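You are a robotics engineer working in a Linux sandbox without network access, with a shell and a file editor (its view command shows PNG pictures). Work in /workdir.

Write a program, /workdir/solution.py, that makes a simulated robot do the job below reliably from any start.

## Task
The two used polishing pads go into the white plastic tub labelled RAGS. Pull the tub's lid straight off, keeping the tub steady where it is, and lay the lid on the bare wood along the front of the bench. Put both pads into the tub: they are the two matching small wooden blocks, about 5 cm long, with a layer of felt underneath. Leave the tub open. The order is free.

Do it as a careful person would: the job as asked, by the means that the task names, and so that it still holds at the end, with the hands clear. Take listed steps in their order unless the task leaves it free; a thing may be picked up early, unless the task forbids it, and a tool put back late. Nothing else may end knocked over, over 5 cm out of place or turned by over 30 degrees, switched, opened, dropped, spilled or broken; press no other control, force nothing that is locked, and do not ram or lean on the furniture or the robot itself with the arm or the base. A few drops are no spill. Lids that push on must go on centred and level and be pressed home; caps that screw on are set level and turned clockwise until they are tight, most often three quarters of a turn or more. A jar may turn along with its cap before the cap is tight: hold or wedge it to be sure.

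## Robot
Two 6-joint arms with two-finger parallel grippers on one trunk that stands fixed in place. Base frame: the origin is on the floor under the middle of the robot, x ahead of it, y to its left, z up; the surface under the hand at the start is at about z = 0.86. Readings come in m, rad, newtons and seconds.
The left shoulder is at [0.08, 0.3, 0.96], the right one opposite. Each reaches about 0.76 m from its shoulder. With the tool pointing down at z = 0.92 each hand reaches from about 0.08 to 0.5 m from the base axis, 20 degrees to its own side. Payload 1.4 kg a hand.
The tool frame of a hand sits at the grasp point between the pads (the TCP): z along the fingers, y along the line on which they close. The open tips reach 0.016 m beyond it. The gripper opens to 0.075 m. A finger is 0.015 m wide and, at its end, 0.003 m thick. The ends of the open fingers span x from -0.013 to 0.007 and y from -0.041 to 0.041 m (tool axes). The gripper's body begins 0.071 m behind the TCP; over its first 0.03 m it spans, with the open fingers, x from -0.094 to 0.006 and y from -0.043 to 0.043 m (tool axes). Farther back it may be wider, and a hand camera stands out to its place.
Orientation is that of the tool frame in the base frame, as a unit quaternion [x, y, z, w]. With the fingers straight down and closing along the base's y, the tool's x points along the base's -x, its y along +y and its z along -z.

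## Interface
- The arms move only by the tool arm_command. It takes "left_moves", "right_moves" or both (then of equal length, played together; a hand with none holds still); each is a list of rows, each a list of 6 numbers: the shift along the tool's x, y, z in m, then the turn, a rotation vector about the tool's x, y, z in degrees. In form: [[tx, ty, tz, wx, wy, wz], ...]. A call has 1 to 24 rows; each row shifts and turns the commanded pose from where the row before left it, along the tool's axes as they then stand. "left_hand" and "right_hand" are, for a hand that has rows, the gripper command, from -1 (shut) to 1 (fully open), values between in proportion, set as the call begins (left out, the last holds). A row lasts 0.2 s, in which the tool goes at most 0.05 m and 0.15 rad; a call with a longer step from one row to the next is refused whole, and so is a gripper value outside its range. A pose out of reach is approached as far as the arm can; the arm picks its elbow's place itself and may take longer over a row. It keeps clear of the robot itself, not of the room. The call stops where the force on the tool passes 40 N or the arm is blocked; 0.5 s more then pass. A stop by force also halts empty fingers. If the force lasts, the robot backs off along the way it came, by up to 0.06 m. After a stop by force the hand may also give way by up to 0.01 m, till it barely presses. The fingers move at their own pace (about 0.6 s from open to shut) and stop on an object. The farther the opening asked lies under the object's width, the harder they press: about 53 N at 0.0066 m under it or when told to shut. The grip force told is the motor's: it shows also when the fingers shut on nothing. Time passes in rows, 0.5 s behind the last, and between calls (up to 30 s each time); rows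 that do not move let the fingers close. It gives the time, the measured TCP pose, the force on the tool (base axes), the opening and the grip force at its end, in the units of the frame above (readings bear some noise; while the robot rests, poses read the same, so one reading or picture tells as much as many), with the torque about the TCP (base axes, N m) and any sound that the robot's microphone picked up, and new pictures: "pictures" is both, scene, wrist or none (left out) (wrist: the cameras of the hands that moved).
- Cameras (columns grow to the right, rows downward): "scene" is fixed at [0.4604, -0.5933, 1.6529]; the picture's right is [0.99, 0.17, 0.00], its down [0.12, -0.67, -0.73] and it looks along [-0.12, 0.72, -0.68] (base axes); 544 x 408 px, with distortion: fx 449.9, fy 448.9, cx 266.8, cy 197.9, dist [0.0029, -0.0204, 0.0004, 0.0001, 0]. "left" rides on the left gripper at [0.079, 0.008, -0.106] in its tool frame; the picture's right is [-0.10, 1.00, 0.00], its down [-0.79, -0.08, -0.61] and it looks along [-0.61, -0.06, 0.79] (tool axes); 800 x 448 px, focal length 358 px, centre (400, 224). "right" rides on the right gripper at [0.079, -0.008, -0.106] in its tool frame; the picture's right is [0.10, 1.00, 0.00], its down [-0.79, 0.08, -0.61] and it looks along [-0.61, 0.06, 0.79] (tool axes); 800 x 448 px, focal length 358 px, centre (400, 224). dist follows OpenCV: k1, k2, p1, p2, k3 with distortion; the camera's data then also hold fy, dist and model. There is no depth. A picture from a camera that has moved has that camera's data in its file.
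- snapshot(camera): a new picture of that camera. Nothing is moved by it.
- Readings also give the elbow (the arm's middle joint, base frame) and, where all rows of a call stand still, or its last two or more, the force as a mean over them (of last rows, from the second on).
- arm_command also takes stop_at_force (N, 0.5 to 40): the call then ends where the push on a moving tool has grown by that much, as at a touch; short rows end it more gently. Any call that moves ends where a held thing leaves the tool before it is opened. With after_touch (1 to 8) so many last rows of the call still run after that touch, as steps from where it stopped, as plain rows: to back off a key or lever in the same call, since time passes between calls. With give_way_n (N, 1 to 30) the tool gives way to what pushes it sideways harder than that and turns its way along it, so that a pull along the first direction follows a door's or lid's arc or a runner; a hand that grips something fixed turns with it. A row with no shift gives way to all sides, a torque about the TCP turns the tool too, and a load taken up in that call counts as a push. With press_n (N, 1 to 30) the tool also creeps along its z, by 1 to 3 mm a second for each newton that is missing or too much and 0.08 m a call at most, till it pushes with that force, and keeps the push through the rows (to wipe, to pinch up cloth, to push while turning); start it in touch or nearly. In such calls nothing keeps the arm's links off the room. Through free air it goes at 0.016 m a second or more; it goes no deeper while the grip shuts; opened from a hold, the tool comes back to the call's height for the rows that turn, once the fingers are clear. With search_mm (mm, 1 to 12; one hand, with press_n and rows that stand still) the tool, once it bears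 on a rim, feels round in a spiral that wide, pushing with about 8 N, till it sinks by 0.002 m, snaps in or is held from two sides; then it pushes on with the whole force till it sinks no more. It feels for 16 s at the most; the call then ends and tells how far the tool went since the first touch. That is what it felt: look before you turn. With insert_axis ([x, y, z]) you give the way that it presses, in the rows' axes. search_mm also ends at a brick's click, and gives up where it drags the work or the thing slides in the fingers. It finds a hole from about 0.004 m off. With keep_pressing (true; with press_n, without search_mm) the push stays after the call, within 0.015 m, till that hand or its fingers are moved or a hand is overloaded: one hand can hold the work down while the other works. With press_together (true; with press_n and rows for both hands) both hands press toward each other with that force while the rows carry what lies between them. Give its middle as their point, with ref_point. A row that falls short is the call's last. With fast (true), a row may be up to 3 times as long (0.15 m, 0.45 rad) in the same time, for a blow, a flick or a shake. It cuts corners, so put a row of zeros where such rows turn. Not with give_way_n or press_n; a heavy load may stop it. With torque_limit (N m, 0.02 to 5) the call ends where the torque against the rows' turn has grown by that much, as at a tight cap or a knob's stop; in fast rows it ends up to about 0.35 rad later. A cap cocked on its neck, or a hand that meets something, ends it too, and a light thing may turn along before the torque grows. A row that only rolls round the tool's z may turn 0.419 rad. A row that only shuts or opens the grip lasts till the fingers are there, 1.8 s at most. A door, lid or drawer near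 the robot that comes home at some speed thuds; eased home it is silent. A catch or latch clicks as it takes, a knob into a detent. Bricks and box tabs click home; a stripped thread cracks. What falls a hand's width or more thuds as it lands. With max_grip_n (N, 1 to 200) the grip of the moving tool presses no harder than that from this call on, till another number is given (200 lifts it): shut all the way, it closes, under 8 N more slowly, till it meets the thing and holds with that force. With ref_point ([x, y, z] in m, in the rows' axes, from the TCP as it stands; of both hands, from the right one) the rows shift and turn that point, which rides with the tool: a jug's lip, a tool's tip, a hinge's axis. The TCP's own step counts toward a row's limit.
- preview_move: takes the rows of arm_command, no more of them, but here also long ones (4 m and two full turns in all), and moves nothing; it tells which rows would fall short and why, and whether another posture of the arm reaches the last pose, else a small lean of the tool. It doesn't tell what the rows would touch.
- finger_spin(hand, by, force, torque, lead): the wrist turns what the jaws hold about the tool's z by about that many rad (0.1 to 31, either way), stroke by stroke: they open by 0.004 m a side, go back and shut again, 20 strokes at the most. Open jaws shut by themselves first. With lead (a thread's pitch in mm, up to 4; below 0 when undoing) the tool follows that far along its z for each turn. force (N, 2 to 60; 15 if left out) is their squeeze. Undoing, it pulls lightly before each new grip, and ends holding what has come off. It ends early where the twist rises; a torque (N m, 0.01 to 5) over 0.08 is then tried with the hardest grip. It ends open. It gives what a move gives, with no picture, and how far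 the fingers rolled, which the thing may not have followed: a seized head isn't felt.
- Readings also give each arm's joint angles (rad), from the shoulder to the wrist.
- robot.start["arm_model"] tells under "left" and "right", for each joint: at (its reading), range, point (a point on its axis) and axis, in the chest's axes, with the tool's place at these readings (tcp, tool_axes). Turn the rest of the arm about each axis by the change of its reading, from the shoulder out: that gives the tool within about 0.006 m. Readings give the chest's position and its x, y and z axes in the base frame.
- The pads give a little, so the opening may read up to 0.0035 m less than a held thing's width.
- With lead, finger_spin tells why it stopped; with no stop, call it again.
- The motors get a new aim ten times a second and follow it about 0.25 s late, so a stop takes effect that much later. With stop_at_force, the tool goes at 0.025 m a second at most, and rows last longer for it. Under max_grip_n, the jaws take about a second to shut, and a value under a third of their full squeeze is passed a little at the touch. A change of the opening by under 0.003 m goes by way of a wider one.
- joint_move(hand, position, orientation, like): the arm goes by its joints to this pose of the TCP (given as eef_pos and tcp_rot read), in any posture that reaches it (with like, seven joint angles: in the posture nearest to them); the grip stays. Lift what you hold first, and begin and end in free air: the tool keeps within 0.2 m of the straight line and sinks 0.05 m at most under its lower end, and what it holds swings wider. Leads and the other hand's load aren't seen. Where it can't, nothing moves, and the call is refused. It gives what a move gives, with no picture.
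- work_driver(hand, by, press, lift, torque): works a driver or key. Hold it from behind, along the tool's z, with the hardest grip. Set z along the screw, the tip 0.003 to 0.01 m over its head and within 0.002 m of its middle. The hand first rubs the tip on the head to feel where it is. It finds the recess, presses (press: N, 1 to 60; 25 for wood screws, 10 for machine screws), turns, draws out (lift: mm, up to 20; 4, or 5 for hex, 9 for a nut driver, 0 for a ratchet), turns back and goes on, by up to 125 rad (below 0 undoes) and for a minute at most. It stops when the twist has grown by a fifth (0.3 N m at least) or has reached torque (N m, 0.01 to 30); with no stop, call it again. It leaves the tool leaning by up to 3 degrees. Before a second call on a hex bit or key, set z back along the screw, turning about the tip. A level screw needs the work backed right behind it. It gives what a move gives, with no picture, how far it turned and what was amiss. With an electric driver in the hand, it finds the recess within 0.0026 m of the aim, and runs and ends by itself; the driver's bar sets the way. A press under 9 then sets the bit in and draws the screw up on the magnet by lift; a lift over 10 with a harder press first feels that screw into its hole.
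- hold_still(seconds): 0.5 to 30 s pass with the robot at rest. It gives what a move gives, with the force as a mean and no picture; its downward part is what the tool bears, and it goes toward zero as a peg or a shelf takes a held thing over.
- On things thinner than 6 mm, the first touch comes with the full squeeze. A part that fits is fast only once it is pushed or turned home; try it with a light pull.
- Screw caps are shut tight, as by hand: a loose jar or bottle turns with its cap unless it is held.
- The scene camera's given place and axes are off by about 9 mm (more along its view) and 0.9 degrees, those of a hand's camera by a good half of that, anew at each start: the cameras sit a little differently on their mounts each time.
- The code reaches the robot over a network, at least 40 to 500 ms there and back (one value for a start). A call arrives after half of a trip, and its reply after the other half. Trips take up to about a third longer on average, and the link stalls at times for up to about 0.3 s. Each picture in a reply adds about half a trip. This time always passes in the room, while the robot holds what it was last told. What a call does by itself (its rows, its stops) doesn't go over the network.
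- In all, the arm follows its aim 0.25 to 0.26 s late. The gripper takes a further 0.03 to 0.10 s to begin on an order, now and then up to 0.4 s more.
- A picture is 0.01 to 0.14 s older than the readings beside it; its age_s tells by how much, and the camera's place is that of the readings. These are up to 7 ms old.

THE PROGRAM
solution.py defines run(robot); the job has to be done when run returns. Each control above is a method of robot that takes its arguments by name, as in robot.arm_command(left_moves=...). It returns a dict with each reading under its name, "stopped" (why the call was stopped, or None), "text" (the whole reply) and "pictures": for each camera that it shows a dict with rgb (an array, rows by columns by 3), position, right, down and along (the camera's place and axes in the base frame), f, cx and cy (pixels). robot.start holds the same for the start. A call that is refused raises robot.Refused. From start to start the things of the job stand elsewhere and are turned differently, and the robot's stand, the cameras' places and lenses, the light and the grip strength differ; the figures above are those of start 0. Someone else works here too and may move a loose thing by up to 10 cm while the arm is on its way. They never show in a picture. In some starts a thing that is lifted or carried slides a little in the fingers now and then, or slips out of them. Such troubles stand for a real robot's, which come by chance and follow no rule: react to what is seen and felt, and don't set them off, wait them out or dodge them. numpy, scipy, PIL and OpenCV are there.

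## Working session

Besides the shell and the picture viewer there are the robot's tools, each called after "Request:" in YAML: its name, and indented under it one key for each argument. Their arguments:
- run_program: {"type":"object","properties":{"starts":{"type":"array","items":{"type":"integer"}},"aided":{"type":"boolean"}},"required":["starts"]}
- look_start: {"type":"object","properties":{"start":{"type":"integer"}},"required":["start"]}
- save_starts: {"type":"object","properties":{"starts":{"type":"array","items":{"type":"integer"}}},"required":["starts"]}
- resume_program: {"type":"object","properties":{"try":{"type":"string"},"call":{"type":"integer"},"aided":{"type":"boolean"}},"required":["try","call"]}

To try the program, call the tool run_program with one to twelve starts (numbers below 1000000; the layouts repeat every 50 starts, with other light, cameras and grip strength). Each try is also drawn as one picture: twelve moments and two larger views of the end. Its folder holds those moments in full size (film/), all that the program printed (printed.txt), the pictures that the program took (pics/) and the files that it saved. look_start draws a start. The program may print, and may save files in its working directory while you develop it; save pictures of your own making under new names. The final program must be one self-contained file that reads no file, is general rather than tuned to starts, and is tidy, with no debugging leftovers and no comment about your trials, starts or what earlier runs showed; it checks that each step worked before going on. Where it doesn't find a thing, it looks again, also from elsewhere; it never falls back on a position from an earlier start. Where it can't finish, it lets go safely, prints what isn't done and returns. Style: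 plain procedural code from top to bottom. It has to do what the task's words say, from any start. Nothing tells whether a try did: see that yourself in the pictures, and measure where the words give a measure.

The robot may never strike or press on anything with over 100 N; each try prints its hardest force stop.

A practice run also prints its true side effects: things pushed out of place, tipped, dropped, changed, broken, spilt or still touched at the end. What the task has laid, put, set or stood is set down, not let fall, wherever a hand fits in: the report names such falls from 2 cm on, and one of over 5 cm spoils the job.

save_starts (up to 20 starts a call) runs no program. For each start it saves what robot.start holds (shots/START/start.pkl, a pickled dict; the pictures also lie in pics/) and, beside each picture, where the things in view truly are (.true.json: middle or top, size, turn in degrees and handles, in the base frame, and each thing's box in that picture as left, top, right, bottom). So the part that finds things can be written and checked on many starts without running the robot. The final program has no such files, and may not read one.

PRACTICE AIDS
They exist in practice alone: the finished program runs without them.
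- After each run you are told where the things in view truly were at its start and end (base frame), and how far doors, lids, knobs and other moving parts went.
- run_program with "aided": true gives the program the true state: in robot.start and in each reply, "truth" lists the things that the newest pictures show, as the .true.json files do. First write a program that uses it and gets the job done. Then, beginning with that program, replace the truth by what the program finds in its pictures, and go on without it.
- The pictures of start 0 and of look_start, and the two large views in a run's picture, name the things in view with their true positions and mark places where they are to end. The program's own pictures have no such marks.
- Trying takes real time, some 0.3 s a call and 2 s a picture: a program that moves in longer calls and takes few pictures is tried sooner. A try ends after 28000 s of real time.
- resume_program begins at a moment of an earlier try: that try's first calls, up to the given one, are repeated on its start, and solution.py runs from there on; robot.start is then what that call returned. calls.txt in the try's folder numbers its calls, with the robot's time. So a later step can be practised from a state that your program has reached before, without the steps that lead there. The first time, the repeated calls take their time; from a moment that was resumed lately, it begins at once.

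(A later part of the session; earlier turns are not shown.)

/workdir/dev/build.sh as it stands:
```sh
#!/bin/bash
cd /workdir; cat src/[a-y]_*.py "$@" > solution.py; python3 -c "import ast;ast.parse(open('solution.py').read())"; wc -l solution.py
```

Request:
run_program:
  starts: [40,41,42,43,44,45,46,47,48,49]

```text
start 40: the program ran to its end; ended at 216 s after 108 calls; force stops 0; side effects: none; picture: runs/078_start40/film.png
truly, at the start (base frame, m): white tub middle [0.547, 0.047, 0.935], turned -162.0 degrees; bench front strip top [0.505, -0.7, 0.86], turned -90.0 degrees; felt oil pad middle [0.572, -0.149, 0.874], turned -21.0 degrees; felt wax pad middle [0.524, -0.287, 0.874], turned 13.0 degrees; guitar bridge middle [0.695, -0.265, 0.869], turned -10.0 degrees; white tub lid middle [0.547, 0.047, 1.014], turned -162.0 degrees; pickup screw middle [0.688, -0.165, 0.869], turned -77.0 degrees; steel screw dish middle [0.695, -0.165, 0.872], turned -90.0 degrees; pickup screw middle [0.699, -0.168, 0.869], turned -109.0 degrees; green buffing compound bar middle [0.753, -0.318, 0.871], turned -84.0 degrees; old toothbrush middle [0.765, -0.17, 0.871], turned -88.0 degrees
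truly, at the end (base frame, m): white tub middle [0.548, 0.046, 0.935], turned -160.0 degrees; bench front strip top [0.505, -0.7, 0.86], turned -90.0 degrees; felt oil pad middle [0.561, 0.05, 0.93], turned -2.0 degrees; white tub lid middle [0.505, 0.24, 0.863], turned -88.0 degrees
truly, parts that move: D tuning key turns from 0 (shut) to 360 (open) degrees: -0 at the start, -0 to -0 on the way, -0 at the end; A tuning key turns from 0 (shut) to 360 (open) degrees: -0 at the start, -0 to -0 on the way, -0 at the end; low E tuning key turns from 0 (shut) to 360 (open) degrees: -0 at the start, -0 to -0 on the way, -0 at the end; first new fret slides from 0 (shut) to 2 (open) mm: 0 at the start, 0 to 0 on the way, 0 at the end; pickup selector switch turns from -22 (shut) to 22 (open) degrees: -0 at the start, -0 to -0 on the way, -0 at the end
Setback: the right camera does not show the pad where it was expected.

start 41: the program ran to its end; ended at 190 s after 97 calls; force stops 0; side effects: none; picture: runs/078_start41/film.png
truly, at the start (base frame, m): white tub middle [0.507, 0.131, 0.935], turned -7.0 degrees; bench front strip top [0.505, -0.7, 0.86], turned -90.0 degrees; felt oil pad middle [0.572, -0.198, 0.874], turned -163.0 degrees; felt wax pad middle [0.531, -0.095, 0.874], turned 88.0 degrees; white tub lid middle [0.507, 0.131, 1.014], turned -7.0 degrees; first new fret middle [0.667, 0.415, 0.894], slid to 0.0 (shut 0.0, open 0.002); guitar bridge middle [0.695, -0.265, 0.869], turned -10.0 degrees; second new fret middle [0.701, 0.415, 0.894], slid to 0.0 (shut 0.0, open 0.002); steel screw dish middle [0.695, -0.165, 0.872], turned -90.0 degrees; sanding block middle [0.715, 0.22, 0.878], turned -2.0 degrees; oil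 dish middle [0.695, 0.13, 0.874], turned -90.0 degrees; green buffing compound bar middle [0.753, -0.318, 0.871], turned -84.0 degrees; third new fret middle [0.733, 0.415, 0.894], slid to 0.0 (shut 0.0, open 0.002); practice fingerboard middle [0.745, 0.415, 0.875], turned -90.0 degrees; old toothbrush middle [0.765, -0.17, 0.871], turned -88.0 degrees; fret hammer middle [0.775, 0.325, 0.87], turned 0.0 degrees
truly, at the end (base frame, m): white tub middle [0.512, 0.135, 0.935], turned -5.0 degrees; bench front strip top [0.505, -0.7, 0.86], turned -90.0 degrees; white tub lid middle [0.512, -0.352, 0.863], turned -91.0 degrees
truly, parts that move: first new fret slides from 0 (shut) to 2 (open) mm: 0 at the start, 0 to 0 on the way, 0 at the end; second new fret slides from 0 (shut) to 2 (open) mm: 0 at the start, 0 to 0 on the way, 0 at the end; third new fret slides from 0 (shut) to 2 (open) mm: 0 at the start, 0 to 0 on the way, 0 at the end; low E tuning key turns from 0 (shut) to 360 (open) degrees: -0 at the start, -0 to -0 on the way, -0 at the end; A tuning key turns from 0 (shut) to 360 (open) degrees: -0 at the start, -0 to -0 on the way, -0 at the end; D tuning key turns from 0 (shut) to 360 (open) degrees: -0 at the start, -0 to -0 on the way, -0 at the end; pickup selector switch turns from -22 (shut) to 22 (open) degrees: -0 at the start, -0 to -0 on the way, -0 at the end

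start 42: the program ran to its end; ended at 198 s after 98 calls; force stops 0; side effects: none; picture: runs/078_start42/film.png
truly, at the start (base frame, m): white tub middle [0.553, 0.11, 0.935], turned 90.0 degrees; bench front strip top [0.505, -0.6, 0.86], turned -90.0 degrees; felt oil pad middle [0.572, -0.236, 0.874], turned 95.0 degrees; felt wax pad middle [0.437, -0.232, 0.874], turned 26.0 degrees; white tub lid middle [0.553, 0.11, 1.014], turned 90.0 degrees; oil dish middle [0.695, 0.23, 0.874], turned -90.0 degrees; first new fret middle [0.667, 0.515, 0.894], slid to 0.0 (shut 0.0, open 0.002); bone nut blank middle [0.735, 0.145, 0.866], turned -82.0 degrees; practice fingerboard middle [0.745, 0.515, 0.875], turned -90.0 degrees; guitar bridge middle [0.695, -0.165, 0.869], turned -10.0 degrees; D tuning key middle [0.799, 0.215, 0.905], turned to -0.0 degrees (shut 0.0, open 360.0); A tuning key middle [0.799, 0.18, 0.914], turned to -0.0 degrees (shut 0.0, open 360.0); low E tuning key middle [0.799, 0.145, 0.922], turned to -0.0 degrees (shut 0.0, open 360.0)
truly, at the end (base frame, m): white tub middle [0.556, 0.113, 0.935], turned 89.0 degrees; bench front strip top [0.505, -0.6, 0.86], turned -90.0 degrees; felt oil pad middle [0.561, 0.141, 0.908], turned 79.0 degrees; felt wax pad middle [0.563, 0.113, 0.878], turned 92.0 degrees
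truly, parts that move: first new fret slides from 0 (shut) to 2 (open) mm: 0 at the start, 0 to 0 on the way, 0 at the end; D tuning key turns from 0 (shut) to 360 (open) degrees: -0 at the start, -0 to -0 on the way, -0 at the end; A tuning key turns from 0 (shut) to 360 (open) degrees: -0 at the start, -0 to -0 on the way, -0 at the end; low E tuning key turns from 0 (shut) to 360 (open) degrees: -0 at the start, -0 to -0 on the way, -0 at the end; pickup selector switch turns from -22 (shut) to 22 (open) degrees: -0 at the start, -0 to -0 on the way, -0 at the end; high E tuning key turns from 0 (shut) to 360 (open) degrees: 0 at the start, 0 to 0 on the way, 0 at the end; bass thumbwheel turns from 0 (shut) to 360 (open) degrees: 0 at the start, 0 to 0 on the way, 0 at the end

start 43: the program ran to its end; ended at 220 s after 98 calls; force stops 0; side effects: none; picture: runs/078_start43/film.png
truly, at the start (base frame, m): white tub middle [0.477, 0.123, 0.935], turned -12.0 degrees; bench front strip top [0.455, -0.65, 0.86], turned -90.0 degrees; felt oil pad middle [0.399, -0.102, 0.874], turned 124.0 degrees; felt wax pad middle [0.504, -0.219, 0.874], turned 34.0 degrees; white tub lid middle [0.477, 0.123, 1.014], turned -12.0 degrees; guitar bridge middle [0.645, -0.215, 0.869], turned -10.0 degrees; sanding block middle [0.665, 0.27, 0.878], turned -2.0 degrees; first new fret middle [0.617, 0.465, 0.894], slid to 0.0 (shut 0.0, open 0.002); oil dish middle [0.645, 0.18, 0.874], turned -90.0 degrees; second new fret middle [0.651, 0.465, 0.894], slid to 0.0 (shut 0.0, open 0.002); green buffing compound bar middle [0.703, -0.268, 0.871], turned -84.0 degrees; steel screw dish middle [0.645, -0.115, 0.872], turned -90.0 degrees; third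 new fret middle [0.683, 0.465, 0.894], slid to 0.0 (shut 0.0, open 0.002); practice fingerboard middle [0.695, 0.465, 0.875], turned -90.0 degrees; bone nut blank middle [0.685, 0.095, 0.866], turned -82.0 degrees; fret hammer middle [0.725, 0.375, 0.87], turned 0.0 degrees
truly, at the end (base frame, m): white tub middle [0.479, 0.122, 0.935], turned -10.0 degrees; bench front strip top [0.455, -0.65, 0.86], turned -90.0 degrees; felt oil pad middle [0.498, 0.124, 0.89], turned -88.0 degrees; felt wax pad middle [0.454, 0.143, 0.89], turned 156.0 degrees; white tub lid middle [0.465, -0.399, 0.863], turned -91.0 degrees; first new fret middle [0.617, 0.465, 0.894], slid to 0.0 (shut 0.0, open 0.002); second new fret middle [0.651, 0.465, 0.894], slid to 0.0 (shut 0.0, open 0.002)
truly, parts that move: first new fret slides from 0 (shut) to 2 (open) mm: 0 at the start, 0 to 0 on the way, 0 at the end; second new fret slides from 0 (shut) to 2 (open) mm: 0 at the start, 0 to 0 on the way, 0 at the end; third new fret slides from 0 (shut) to 2 (open) mm: 0 at the start, 0 to 0 on the way, 0 at the end; low E tuning key turns from 0 (shut) to 360 (open) degrees: -0 at the start, -0 to -0 on the way, -0 at the end; A tuning key turns from 0 (shut) to 360 (open) degrees: -0 at the start, -0 to -0 on the way, -0 at the end; D tuning key turns from 0 (shut) to 360 (open) degrees: -0 at the start, -0 to -0 on the way, -0 at the end; pickup selector switch turns from -22 (shut) to 22 (open) degrees: -0 at the start, -0 to -0 on the way, -0 at the end; high E tuning key turns from 0 (shut) to 360 (open) degrees: 0 at the start, 0 to 0 on the way, 0 at the end

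start 44: the program ran to its end; ended at 728 s after 378 calls; force stops 0; side effects: none; picture: runs/078_start44/film.png
truly, at the start (base frame, m): white tub middle [0.535, 0.038, 0.935], turned -137.0 degrees; bench front strip top [0.505, -0.7, 0.86], turned -90.0 degrees; felt oil pad middle [0.497, -0.323, 0.874], turned -109.0 degrees; felt wax pad middle [0.408, -0.097, 0.874], turned -25.0 degrees; guitar bridge middle [0.695, -0.265, 0.869], turned -10.0 degrees; white tub lid middle [0.535, 0.038, 1.014], turned -137.0 degrees; steel screw dish middle [0.695, -0.165, 0.872], turned -90.0 degrees; oil dish middle [0.695, 0.13, 0.874], turned -90.0 degrees; green buffing compound bar middle [0.753, -0.318, 0.871], turned -84.0 degrees; pickup selector switch middle [0.75, -0.434, 0.967], turned to -0.0 degrees (shut -22.0, open 22.0); old toothbrush middle [0.765, -0.17, 0.871], turned -88.0 degrees; bone nut blank middle [0.735, 0.045, 0.866], turned -82.0 degrees
truly, at the end (base frame, m): white tub middle [0.54, 0.01, 0.935], turned -148.0 degrees; bench front strip top [0.505, -0.7, 0.86], turned -90.0 degrees; felt oil pad middle [0.567, 0.013, 0.88], turned -127.0 degrees; felt wax pad middle [0.529, 0.015, 0.88], turned 54.0 degrees; white tub lid middle [0.525, 0.251, 0.863], turned -143.0 degrees
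truly, parts that move: pickup selector switch turns from -22 (shut) to 22 (open) degrees: -0 at the start, -0 to -0 on the way, -0 at the end; first new fret slides from 0 (shut) to 2 (open) mm: 0 at the start, 0 to 0 on the way, 0 at the end; A tuning key turns from 0 (shut) to 360 (open) degrees: -0 at the start, -0 to -0 on the way, -0 at the end; low E tuning key turns from 0 (shut) to 360 (open) degrees: -0 at the start, -0 to -0 on the way, -0 at the end; second new fret slides from 0 (shut) to 2 (open) mm: 0 at the start, 0 to 0 on the way, 0 at the end; third new fret slides from 0 (shut) to 2 (open) mm: 0 at the start, 0 to 0 on the way, 0 at the end; D tuning key turns from 0 (shut) to 360 (open) degrees: -0 at the start, -0 to -0 on the way, -0 at the end; bass thumbwheel turns from 0 (shut) to 360 (open) degrees: 0 at the start, 0 to 0 on the way, 0 at the end
Setback: the lid has not come loose.
Setback: the lid has not come loose.
Setback: the fingers are sliding on the tub's walls.
Setback: the right camera does not show the pad where it was expected.

start 45: the program ran to its end; ended at 232 s after 104 calls; force stops 0; side effects: none; picture: runs/078_start45/film.png
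truly, at the start (base frame, m): white tub middle [0.561, 0.164, 0.935], turned 85.0 degrees; felt oil pad middle [0.59, -0.22, 0.874], turned 71.0 degrees; felt wax pad middle [0.471, -0.249, 0.874], turned -35.0 degrees; white tub lid middle [0.561, 0.164, 1.014], turned 85.0 degrees; guitar bridge middle [0.695, -0.215, 0.869], turned -10.0 degrees; steel screw dish middle [0.695, -0.115, 0.872], turned -90.0 degrees; practice fingerboard middle [0.745, 0.465, 0.875], turned -90.0 degrees
truly, at the end (base frame, m): white tub middle [0.566, 0.168, 0.935], turned 84.0 degrees; bench front strip top [0.505, -0.65, 0.86], turned -90.0 degrees
truly, parts that move: low E tuning key turns from 0 (shut) to 360 (open) degrees: -0 at the start, -0 to -0 on the way, -0 at the end; A tuning key turns from 0 (shut) to 360 (open) degrees: -0 at the start, -0 to -0 on the way, -0 at the end; D tuning key turns from 0 (shut) to 360 (open) degrees: -0 at the start, -0 to -0 on the way, -0 at the end; first new fret slides from 0 (shut) to 2 (open) mm: 0 at the start, 0 to 0 on the way, 0 at the end; second new fret slides from 0 (shut) to 2 (open) mm: 0 at the start, 0 to 0 on the way, 0 at the end; third new fret slides from 0 (shut) to 2 (open) mm: 0 at the start, 0 to 0 on the way, 0 at the end; pickup selector switch turns from -22 (shut) to 22 (open) degrees: -0 at the start, -0 to -0 on the way, -0 at the end; bass thumbwheel turns from 0 (shut) to 360 (open) degrees: 0 at the start, 0 to 0 on the way, 0 at the end

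start 46: the program ran to its end; ended at 209 s after 97 calls; force stops 0; side effects: none; picture: runs/078_start46/film.png
truly, at the start (base frame, m): white tub middle [0.558, 0.157, 0.935], turned -74.0 degrees; felt oil pad middle [0.451, 0.056, 0.874], turned 175.0 degrees; felt wax pad middle [0.446, -0.067, 0.874], turned 93.0 degrees; white tub lid middle [0.558, 0.157, 1.014], turned -74.0 degrees; sanding block middle [0.715, 0.47, 0.878], turned -2.0 degrees; steel screw dish middle [0.695, 0.085, 0.872], turned -90.0 degrees; guitar bridge middle [0.695, -0.015, 0.869], turned -10.0 degrees
truly, at the end (base frame, m): white tub middle [0.559, 0.158, 0.935], turned -75.0 degrees; bench front strip top [0.505, -0.45, 0.86], turned -90.0 degrees; felt oil pad middle [0.575, 0.155, 0.906], turned 138.0 degrees; white tub lid middle [0.5, -0.234, 0.863], turned -85.0 degrees
truly, parts that move: pickup selector switch turns from -22 (shut) to 22 (open) degrees: -0 at the start, -0 to -0 on the way, -0 at the end; first new fret slides from 0 (shut) to 2 (open) mm: 0 at the start, 0 to 0 on the way, 0 at the end; low E tuning key turns from 0 (shut) to 360 (open) degrees: -0 at the start, -0 to -0 on the way, -0 at the end; A tuning key turns from 0 (shut) to 360 (open) degrees: -0 at the start, -0 to -0 on the way, -0 at the end; high E tuning key turns from 0 (shut) to 360 (open) degrees: 0 at the start, 0 to 0 on the way, 0 at the end; B tuning key turns from 0 (shut) to 360 (open) degrees: 0 at the start, 0 to 0 on the way, 0 at the end; second new fret slides from 0 (shut) to 2 (open) mm: 0 at the start, 0 to 0 on the way, 0 at the end; D tuning key turns from 0 (shut) to 360 (open) degrees: -0 at the start, -0 to -0 on the way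, -0 at the end

start 47: the program ran to its end; ended at 214 s after 103 calls; force stops 0; side effects: none; picture: runs/078_start47/film.png
truly, at the start (base frame, m): white tub middle [0.523, 0.136, 0.935], turned -92.0 degrees; felt oil pad middle [0.602, -0.102, 0.874], turned 80.0 degrees; felt wax pad middle [0.443, -0.077, 0.874], turned -57.0 degrees; white tub lid middle [0.523, 0.136, 1.014], turned -92.0 degrees; guitar bridge middle [0.695, -0.215, 0.869], turned -10.0 degrees; sanding block middle [0.715, 0.27, 0.878], turned -2.0 degrees; oil dish middle [0.695, 0.18, 0.874], turned -90.0 degrees; steel screw dish middle [0.695, -0.115, 0.872], turned -90.0 degrees; green buffing compound bar middle [0.753, -0.268, 0.871], turned -84.0 degrees; practice fingerboard middle [0.745, 0.465, 0.875], turned -90.0 degrees; bone nut blank middle [0.735, 0.095, 0.866], turned -82.0 degrees; fret hammer middle [0.775, 0.375, 0.87], turned 0.0 degrees; old toothbrush middle [0.765, -0.12, 0.871], turned -88.0 degrees; D tuning key middle [0.799, 0.165, 0.905], turned to -0.0 degrees (shut 0.0, open 360.0); A tuning key middle [0.799, 0.13, 0.914], turned to -0.0 degrees (shut 0.0, open 360.0)
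truly, at the end (base frame, m): white tub middle [0.526, 0.138, 0.935], turned -91.0 degrees; bench front strip top [0.505, -0.65, 0.86], turned -90.0 degrees; felt wax pad middle [0.52, 0.111, 0.893], turned -41.0 degrees; white tub lid middle [0.515, -0.243, 0.863], turned -175.0 degrees
truly, parts that move: D tuning key turns from 0 (shut) to 360 (open) degrees: -0 at the start, -0 to -0 on the way, -0 at the end; A tuning key turns from 0 (shut) to 360 (open) degrees: -0 at the start, -0 to -0 on the way, -0 at the end; low E tuning key turns from 0 (shut) to 360 (open) degrees: -0 at the start, -0 to -0 on the way, -0 at the end; high E tuning key turns from 0 (shut) to 360 (open) degrees: 0 at the start, 0 to 0 on the way, 0 at the end; B tuning key turns from 0 (shut) to 360 (open) degrees: 0 at the start, 0 to 0 on the way, 0 at the end; first new fret slides from 0 (shut) to 2 (open) mm: 0 at the start, 0 to 0 on the way, 0 at the end; pickup selector switch turns from -22 (shut) to 22 (open) degrees: -0 at the start, -0 to -0 on the way, -0 at the end; G tuning key turns from 0 (shut) to 360 (open) degrees: 0 at the start, 0 to 0 on the way, 0 at the end

start 48: the program ran to its end; ended at 212 s after 101 calls; force stops 0; side effects: none; picture: runs/078_start48/film.png
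truly, at the start (base frame, m): white tub middle [0.549, 0.162, 0.935], turned 93.0 degrees; felt oil pad middle [0.514, -0.084, 0.874], turned 59.0 degrees; felt wax pad middle [0.524, -0.276, 0.874], turned -69.0 degrees; white tub lid middle [0.549, 0.162, 1.014], turned 93.0 degrees; guitar bridge middle [0.695, -0.215, 0.869], turned -10.0 degrees; sanding block middle [0.715, 0.27, 0.878], turned -2.0 degrees; oil dish middle [0.695, 0.18, 0.874], turned -90.0 degrees; steel screw dish middle [0.695, -0.115, 0.872], turned -90.0 degrees; green buffing compound bar middle [0.753, -0.268, 0.871], turned -84.0 degrees; pickup selector switch middle [0.75, -0.384, 0.967], turned to -0.0 degrees (shut -22.0, open 22.0); practice fingerboard middle [0.745, 0.465, 0.875], turned -90.0 degrees; bone nut blank middle [0.735, 0.095, 0.866], turned -82.0 degrees; fret hammer middle [0.775, 0.375, 0.87], turned 0.0 degrees; old toothbrush middle [0.765, -0.12, 0.871], turned -88.0 degrees; D tuning key middle [0.799, 0.165, 0.905], turned to -0.0 degrees (shut 0.0, open 360.0); A tuning key middle [0.799, 0.13, 0.914], turned to -0.0 degrees (shut 0.0, open 360.0)
truly, at the end (base frame, m): white tub middle [0.558, 0.165, 0.935], turned 92.0 degrees; bench front strip top [0.505, -0.65, 0.86], turned -90.0 degrees; white tub lid middle [0.513, -0.429, 0.863], turned -1.0 degrees
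truly, parts that move: pickup selector switch turns from -22 (shut) to 22 (open) degrees: -0 at the start, -0 to -0 on the way, -0 at the end; D tuning key turns from 0 (shut) to 360 (open) degrees: -0 at the start, -0 to -0 on the way, -0 at the end; A tuning key turns from 0 (shut) to 360 (open) degrees: -0 at the start, -0 to -0 on the way, -0 at the end; first new fret slides from 0 (shut) to 2 (open) mm: 0 at the start, 0 to 0 on the way, 0 at the end; low E tuning key turns from 0 (shut) to 360 (open) degrees: -0 at the start, -0 to -0 on the way, -0 at the end; high E tuning key turns from 0 (shut) to 360 (open) degrees: 0 at the start, 0 to 0 on the way, 0 at the end; B tuning key turns from 0 (shut) to 360 (open) degrees: 0 at the start, 0 to 0 on the way, 0 at the end; bass thumbwheel turns from 0 (shut) to 360 (open) degrees: 0 at the start, 0 to 0 on the way, 0 at the end

start 49: the program ran to its end; ended at 201 s after 102 calls; force stops 0; side effects: none; picture: runs/078_start49/film.png
truly, at the start (base frame, m): white tub middle [0.509, 0.016, 0.935], turned -175.0 degrees; felt oil pad middle [0.542, -0.21, 0.874], turned 6.0 degrees; felt wax pad middle [0.402, -0.233, 0.874], turned -62.0 degrees; oil dish middle [0.695, 0.23, 0.874], turned -90.0 degrees; sanding block middle [0.715, 0.32, 0.878], turned -2.0 degrees; white tub lid middle [0.509, 0.016, 1.014], turned -175.0 degrees; bone nut blank middle [0.735, 0.145, 0.866], turned -82.0 degrees; practice fingerboard middle [0.745, 0.515, 0.875], turned -90.0 degrees; D tuning key middle [0.799, 0.215, 0.905], turned to -0.0 degrees (shut 0.0, open 360.0); guitar bridge middle [0.695, -0.165, 0.869], turned -10.0 degrees; fret hammer middle [0.775, 0.425, 0.87], turned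 0.0 degrees; A tuning key middle [0.799, 0.18, 0.914], turned to -0.0 degrees (shut 0.0, open 360.0); low E tuning key middle [0.799, 0.145, 0.922], turned to -0.0 degrees (shut 0.0, open 360.0)
truly, at the end (base frame, m): white tub middle [0.517, 0.013, 0.935], turned -175.0 degrees; bench front strip top [0.505, -0.6, 0.86], turned -90.0 degrees; white tub lid middle [0.515, 0.3, 0.863], turned 137.0 degrees
truly, parts that move: D tuning key turns from 0 (shut) to 360 (open) degrees: -0 at the start, -0 to -0 on the way, -0 at the end; A tuning key turns from 0 (shut) to 360 (open) degrees: -0 at the start, -0 to -0 on the way, -0 at the end; low E tuning key turns from 0 (shut) to 360 (open) degrees: -0 at the start, -0 to -0 on the way, -0 at the end; pickup selector switch turns from -22 (shut) to 22 (open) degrees: -0 at the start, -0 to -0 on the way, -0 at the end; high E tuning key turns from 0 (shut) to 360 (open) degrees: 0 at the start, 0 to 0 on the way, 0 at the end
```

```bash
cd /workdir/runs; python3 - <<'EOF'
from PIL import Image, ImageDraw
im=Image.open('078_start45/film.png'); print(im.size)
for part,ns in enumerate(((40,41,42,43,44),(45,46,47,48,49))):
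    ims=[]
    for n in ns:
        f=Image.open(f'078_start{n}/film.png').convert('RGB'); c=f.crop((0,590,f.size[0],f.size[1])); ImageDraw.Draw(c).text((5,25),str(n),fill=(255,255,0)); ims.append(c)
    w,h=ims[0].size
    W=Image.new('RGB',(w,h*5))
    for i,c in enumerate(ims): W.paste(c,(0,i*h))
    print(W.size); W.save(f'/tmp/end{part}.png')
EOF
```

```text
(1280, 1000)
(1280, 2050)
(1280, 2050)
```

View /tmp/end0.png

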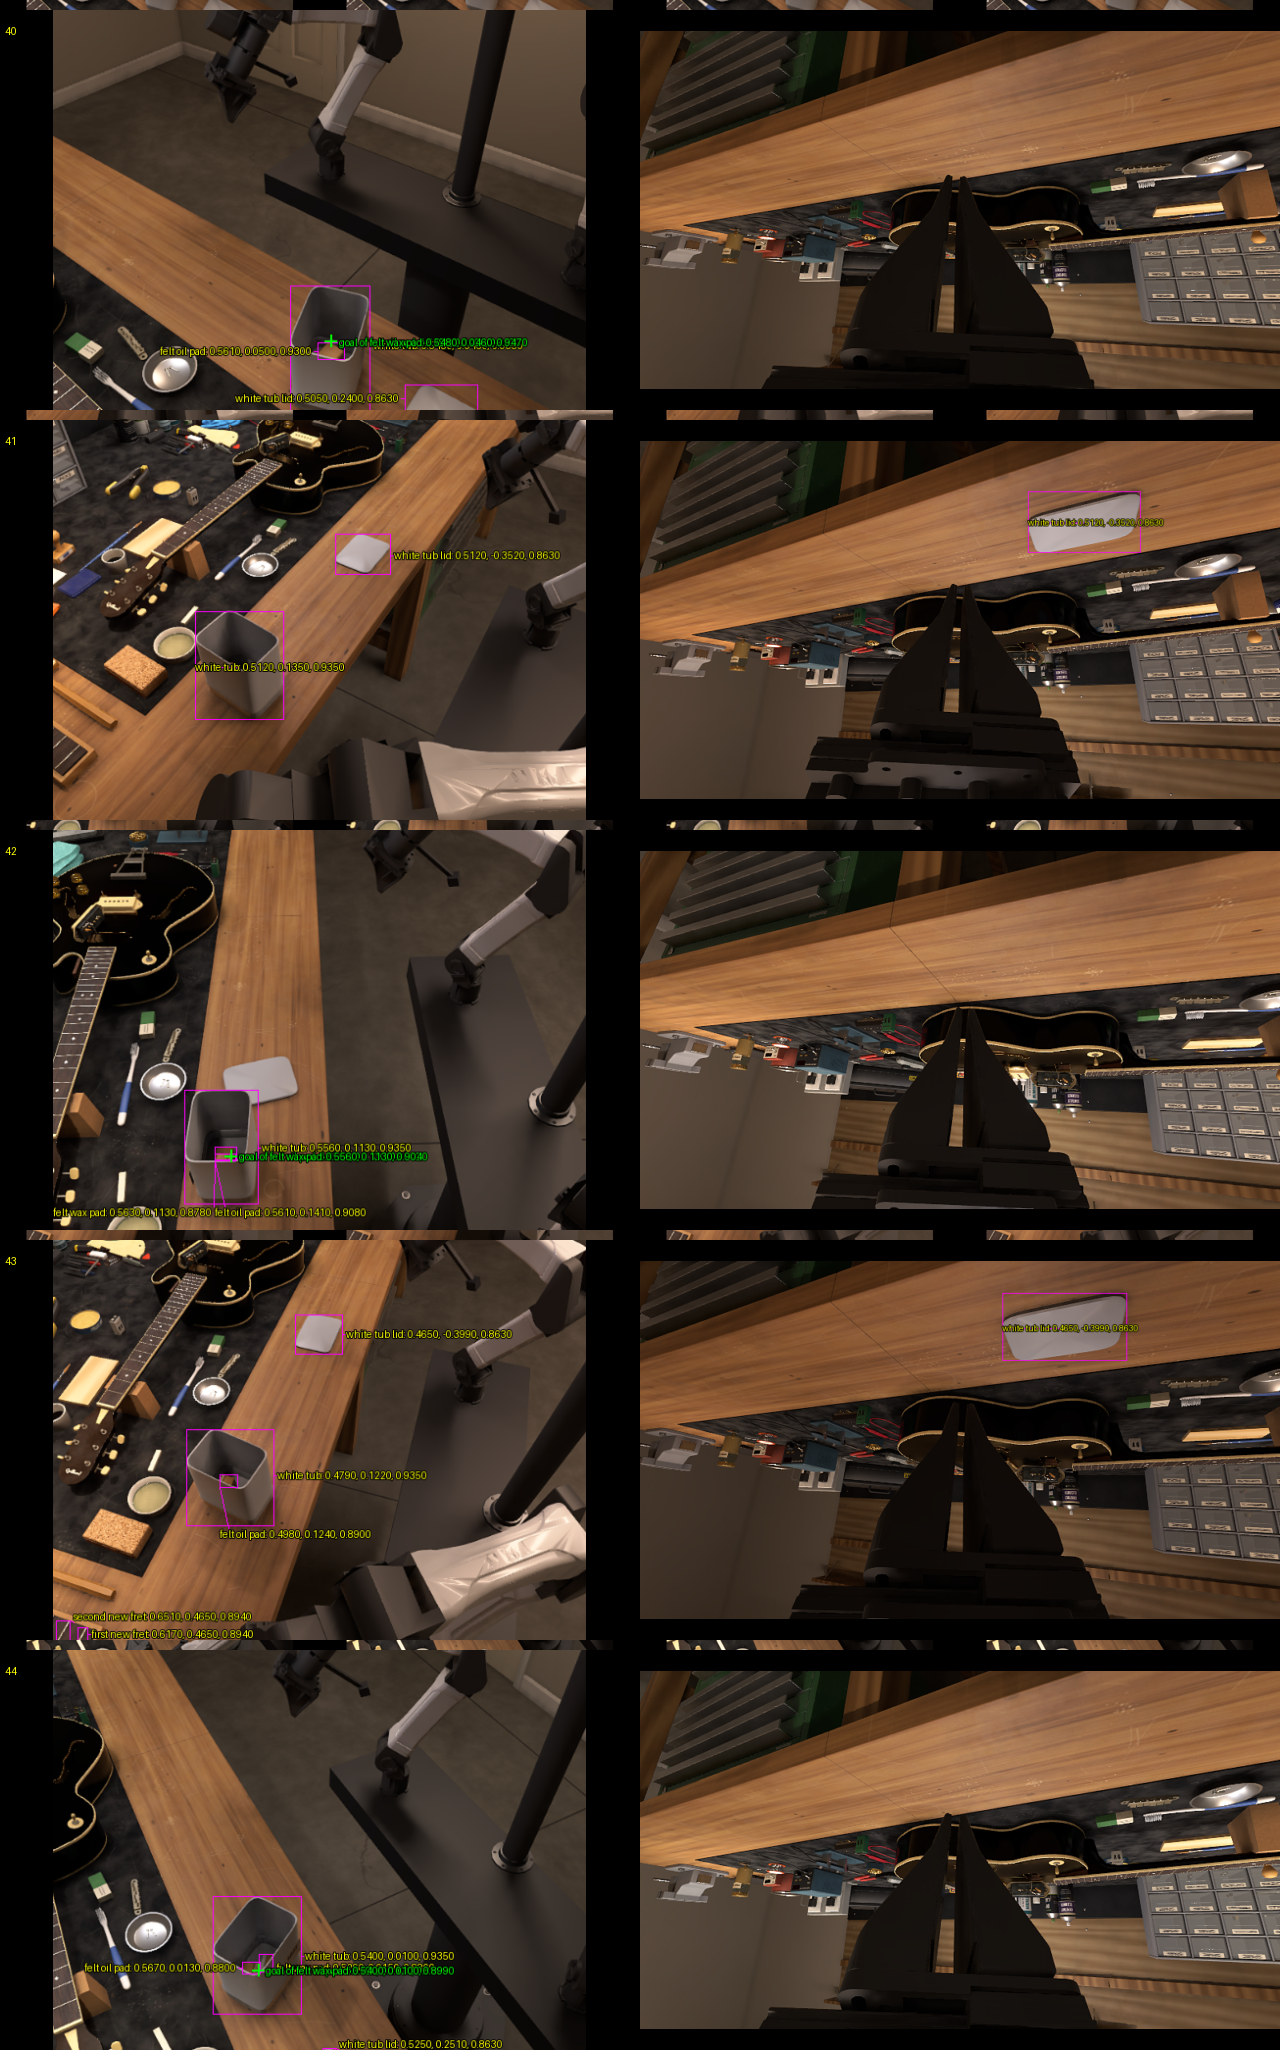

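View /tmp/end1.png

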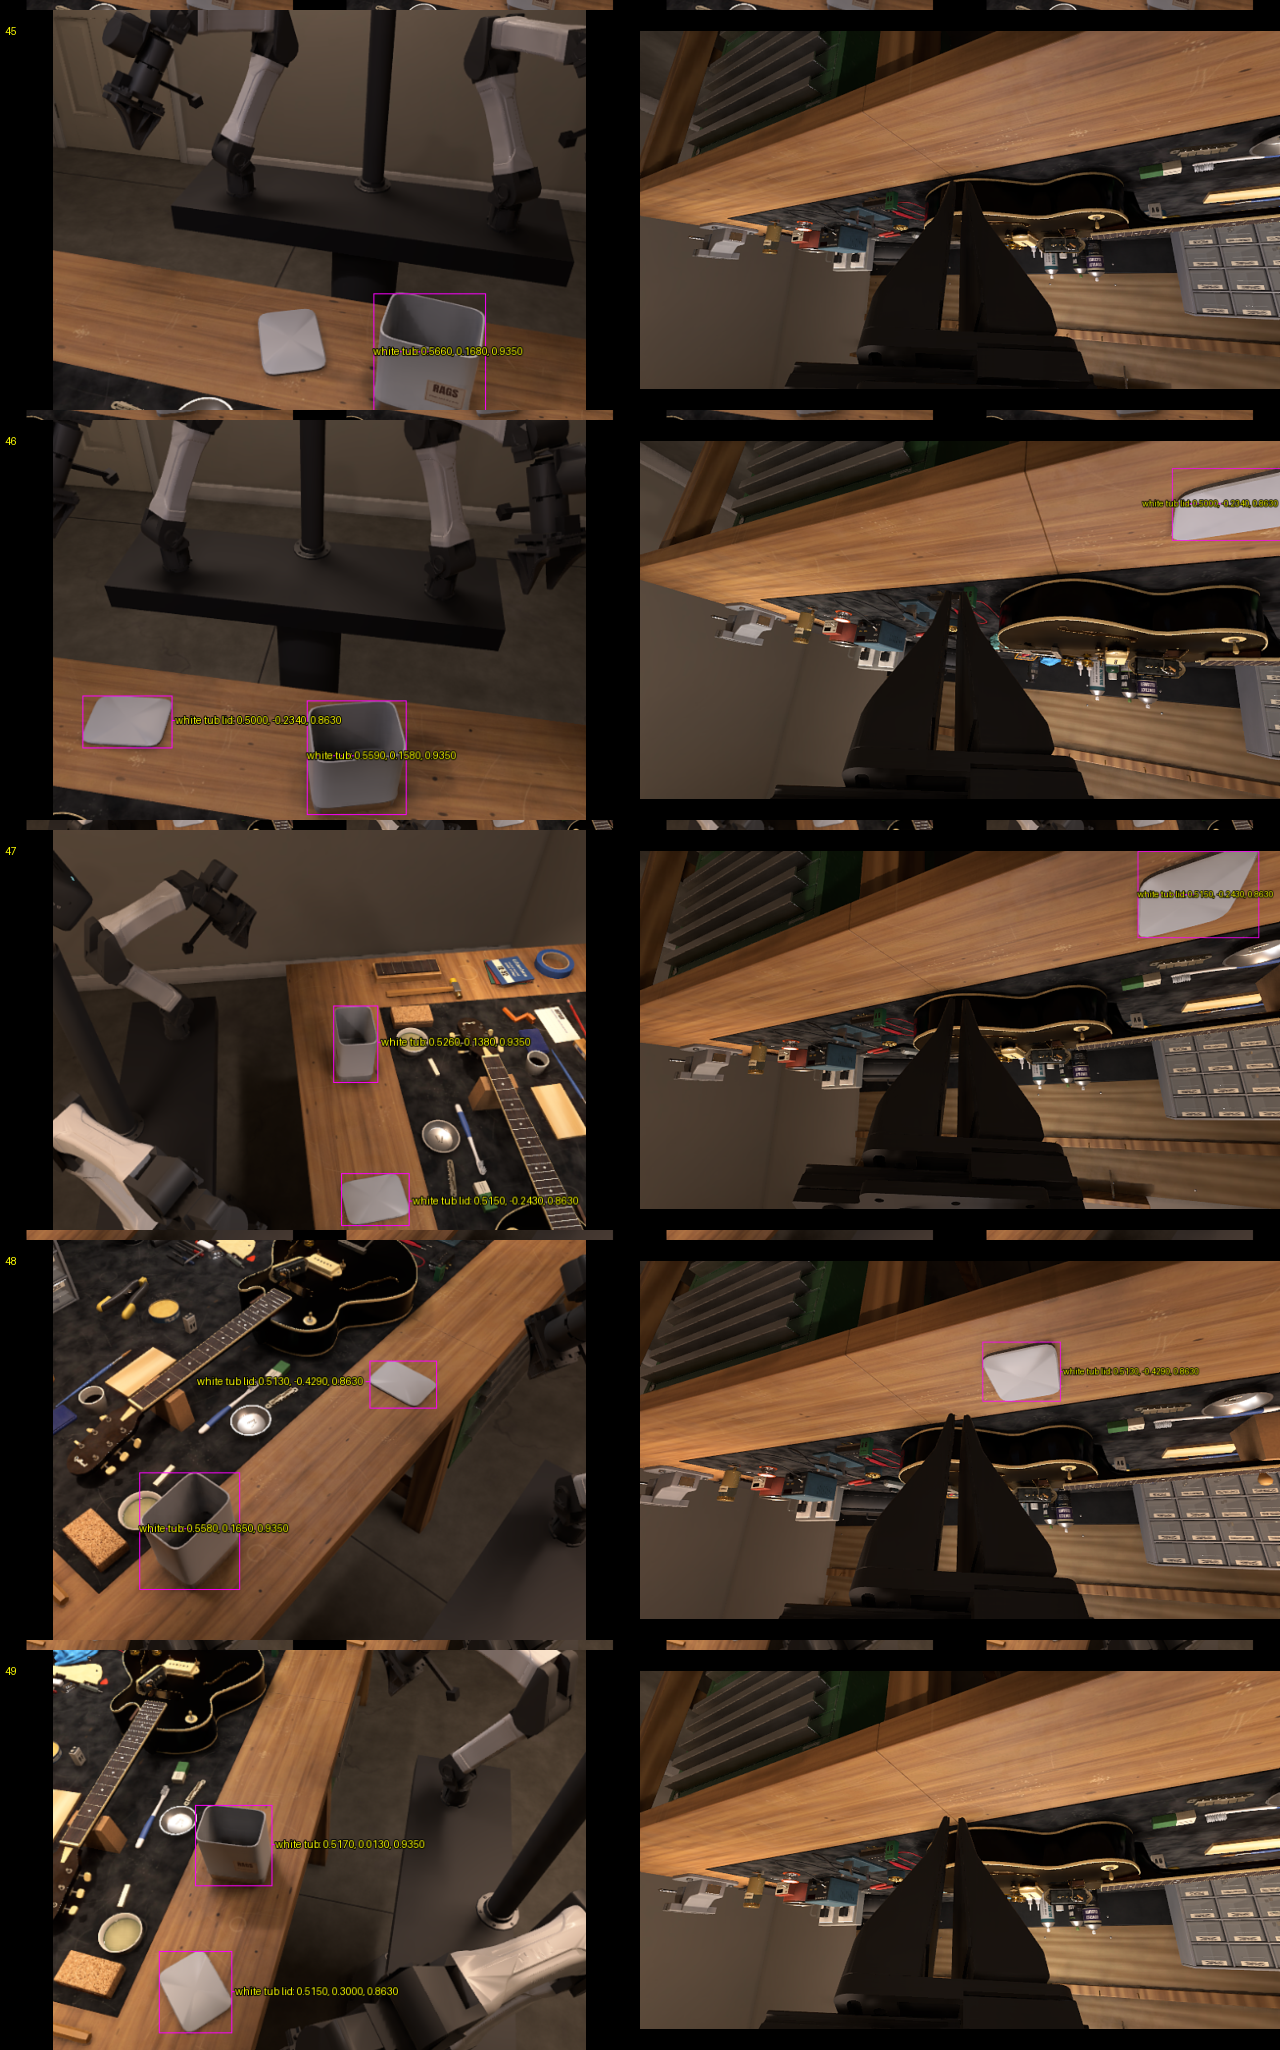

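```bash
cd /workdir; dev/build.sh dev/z_log.py
```

```text
1702 solution.py
```

Request:
run_program:
  starts: [44,94,144]
  aided: true

```text
start 44: the program ran to its end; ended at 227 s after 109 calls; force stops 0; side effects: none; picture: runs/079_start44/film.png
truly, at the start (base frame, m): white tub middle [0.535, 0.038, 0.935], turned -137.0 degrees; bench front strip top [0.505, -0.7, 0.86], turned -90.0 degrees; felt oil pad middle [0.497, -0.323, 0.874], turned -109.0 degrees; felt wax pad middle [0.408, -0.097, 0.874], turned -25.0 degrees; guitar bridge middle [0.695, -0.265, 0.869], turned -10.0 degrees; white tub lid middle [0.535, 0.038, 1.014], turned -137.0 degrees; steel screw dish middle [0.695, -0.165, 0.872], turned -90.0 degrees; oil dish middle [0.695, 0.13, 0.874], turned -90.0 degrees; green buffing compound bar middle [0.753, -0.318, 0.871], turned -84.0 degrees; pickup selector switch middle [0.75, -0.434, 0.967], turned to -0.0 degrees (shut -22.0, open 22.0); old toothbrush middle [0.765, -0.17, 0.871], turned -88.0 degrees; bone nut blank middle [0.735, 0.045, 0.866], turned -82.0 degrees
truly, at the end (base frame, m): white tub middle [0.541, 0.033, 0.935], turned -136.0 degrees; bench front strip top [0.505, -0.7, 0.86], turned -90.0 degrees; felt oil pad middle [0.558, 0.013, 0.89], turned -125.0 degrees; felt wax pad middle [0.53, 0.063, 0.89], turned -10.0 degrees; white tub lid middle [0.507, 0.265, 0.863], turned -85.0 degrees
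truly, parts that move: pickup selector switch turns from -22 (shut) to 22 (open) degrees: -0 at the start, -0 to -0 on the way, -0 at the end; first new fret slides from 0 (shut) to 2 (open) mm: 0 at the start, 0 to 0 on the way, 0 at the end; A tuning key turns from 0 (shut) to 360 (open) degrees: -0 at the start, -0 to -0 on the way, -0 at the end; low E tuning key turns from 0 (shut) to 360 (open) degrees: -0 at the start, -0 to -0 on the way, -0 at the end; second new fret slides from 0 (shut) to 2 (open) mm: 0 at the start, 0 to 0 on the way, 0 at the end; third new fret slides from 0 (shut) to 2 (open) mm: 0 at the start, 0 to 0 on the way, 0 at the end; D tuning key turns from 0 (shut) to 360 (open) degrees: -0 at the start, -0 to -0 on the way, -0 at the end; bass thumbwheel turns from 0 (shut) to 360 (open) degrees: 0 at the start, 0 to 0 on the way, 0 at the end

start 94: the program ran to its end; ended at 646 s after 390 calls; force stops 0; side effects: none; picture: runs/079_start94/film.png
truly, at the start (base frame, m): white tub middle [0.535, 0.038, 0.935], turned -137.0 degrees; bench front strip top [0.505, -0.7, 0.86], turned -90.0 degrees; felt oil pad middle [0.497, -0.323, 0.874], turned -109.0 degrees; felt wax pad middle [0.408, -0.097, 0.874], turned -25.0 degrees; guitar bridge middle [0.695, -0.265, 0.869], turned -10.0 degrees; white tub lid middle [0.535, 0.038, 1.014], turned -137.0 degrees; steel screw dish middle [0.695, -0.165, 0.872], turned -90.0 degrees; green buffing compound bar middle [0.753, -0.318, 0.871], turned -84.0 degrees; pickup selector switch middle [0.75, -0.434, 0.967], turned to -0.0 degrees (shut -22.0, open 22.0); old toothbrush middle [0.765, -0.17, 0.871], turned -88.0 degrees; bone nut blank middle [0.735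, 0.045, 0.866], turned -82.0 degrees
truly, at the end (base frame, m): white tub middle [0.553, 0.041, 0.935], turned -145.0 degrees; bench front strip top [0.505, -0.7, 0.86], turned -90.0 degrees; white tub lid middle [0.524, 0.248, 0.863], turned -145.0 degrees
truly, parts that move: pickup selector switch turns from -22 (shut) to 22 (open) degrees: -0 at the start, -0 to -0 on the way, -0 at the end; first new fret slides from 0 (shut) to 2 (open) mm: 0 at the start, 0 to 0 on the way, 0 at the end; A tuning key turns from 0 (shut) to 360 (open) degrees: -0 at the start, -0 to -0 on the way, -0 at the end; low E tuning key turns from 0 (shut) to 360 (open) degrees: -0 at the start, -0 to -0 on the way, -0 at the end; second new fret slides from 0 (shut) to 2 (open) mm: 0 at the start, 0 to 0 on the way, 0 at the end; third new fret slides from 0 (shut) to 2 (open) mm: 0 at the start, 0 to 0 on the way, 0 at the end; D tuning key turns from 0 (shut) to 360 (open) degrees: -0 at the start, -0 to -0 on the way, -0 at the end; bass thumbwheel turns from 0 (shut) to 360 (open) degrees: 0 at the start, 0 to 0 on the way, 0 at the end
Setback: the fingers are sliding on the tub's walls.
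Setback: the lid has not come loose.
Setback: the lid has not come loose.
Setback: the right camera does not show the pad where it was expected.

start 144: the program ran to its end; ended at 192 s after 104 calls; force stops 0; side effects: none; picture: runs/079_start144/film.png
truly, at the start (base frame, m): white tub middle [0.535, 0.038, 0.935], turned -137.0 degrees; bench front strip top [0.505, -0.7, 0.86], turned -90.0 degrees; felt oil pad middle [0.497, -0.323, 0.874], turned -109.0 degrees; felt wax pad middle [0.408, -0.097, 0.874], turned -25.0 degrees; guitar bridge middle [0.695, -0.265, 0.869], turned -10.0 degrees; pickup screw middle [0.688, -0.165, 0.869], turned -77.0 degrees; white tub lid middle [0.535, 0.038, 1.014], turned -137.0 degrees; steel screw dish middle [0.695, -0.165, 0.872], turned -90.0 degrees; pickup screw middle [0.699, -0.168, 0.869], turned -109.0 degrees; oil dish middle [0.695, 0.13, 0.874], turned -90.0 degrees; green buffing compound bar middle [0.753, -0.318, 0.871], turned -84.0 degrees; old toothbrush middle [0.765, -0.17, 0.871], turned -88.0 degrees
truly, at the end (base frame, m): white tub middle [0.542, 0.035, 0.935], turned -140.0 degrees; bench front strip top [0.505, -0.7, 0.86], turned -90.0 degrees; felt wax pad middle [0.509, 0.018, 0.89], turned -27.0 degrees; white tub lid middle [0.509, 0.263, 0.863], turned -87.0 degrees
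truly, parts that move: first new fret slides from 0 (shut) to 2 (open) mm: 0 at the start, 0 to 0 on the way, 0 at the end; second new fret slides from 0 (shut) to 2 (open) mm: 0 at the start, 0 to 0 on the way, 0 at the end; third new fret slides from 0 (shut) to 2 (open) mm: 0 at the start, 0 to 0 on the way, 0 at the end; pickup selector switch turns from -22 (shut) to 22 (open) degrees: -0 at the start, -0 to -0 on the way, -0 at the end; A tuning key turns from 0 (shut) to 360 (open) degrees: -0 at the start, -0 to -0 on the way, -0 at the end; D tuning key turns from 0 (shut) to 360 (open) degrees: -0 at the start, -0 to -0 on the way, -0 at the end; bass thumbwheel turns from 0 (shut) to 360 (open) degrees: 0 at the start, 0 to 0 on the way, 0 at the end; low E tuning key turns from 0 (shut) to 360 (open) degrees: -0 at the start, -0 to -0 on the way, -0 at the end
```

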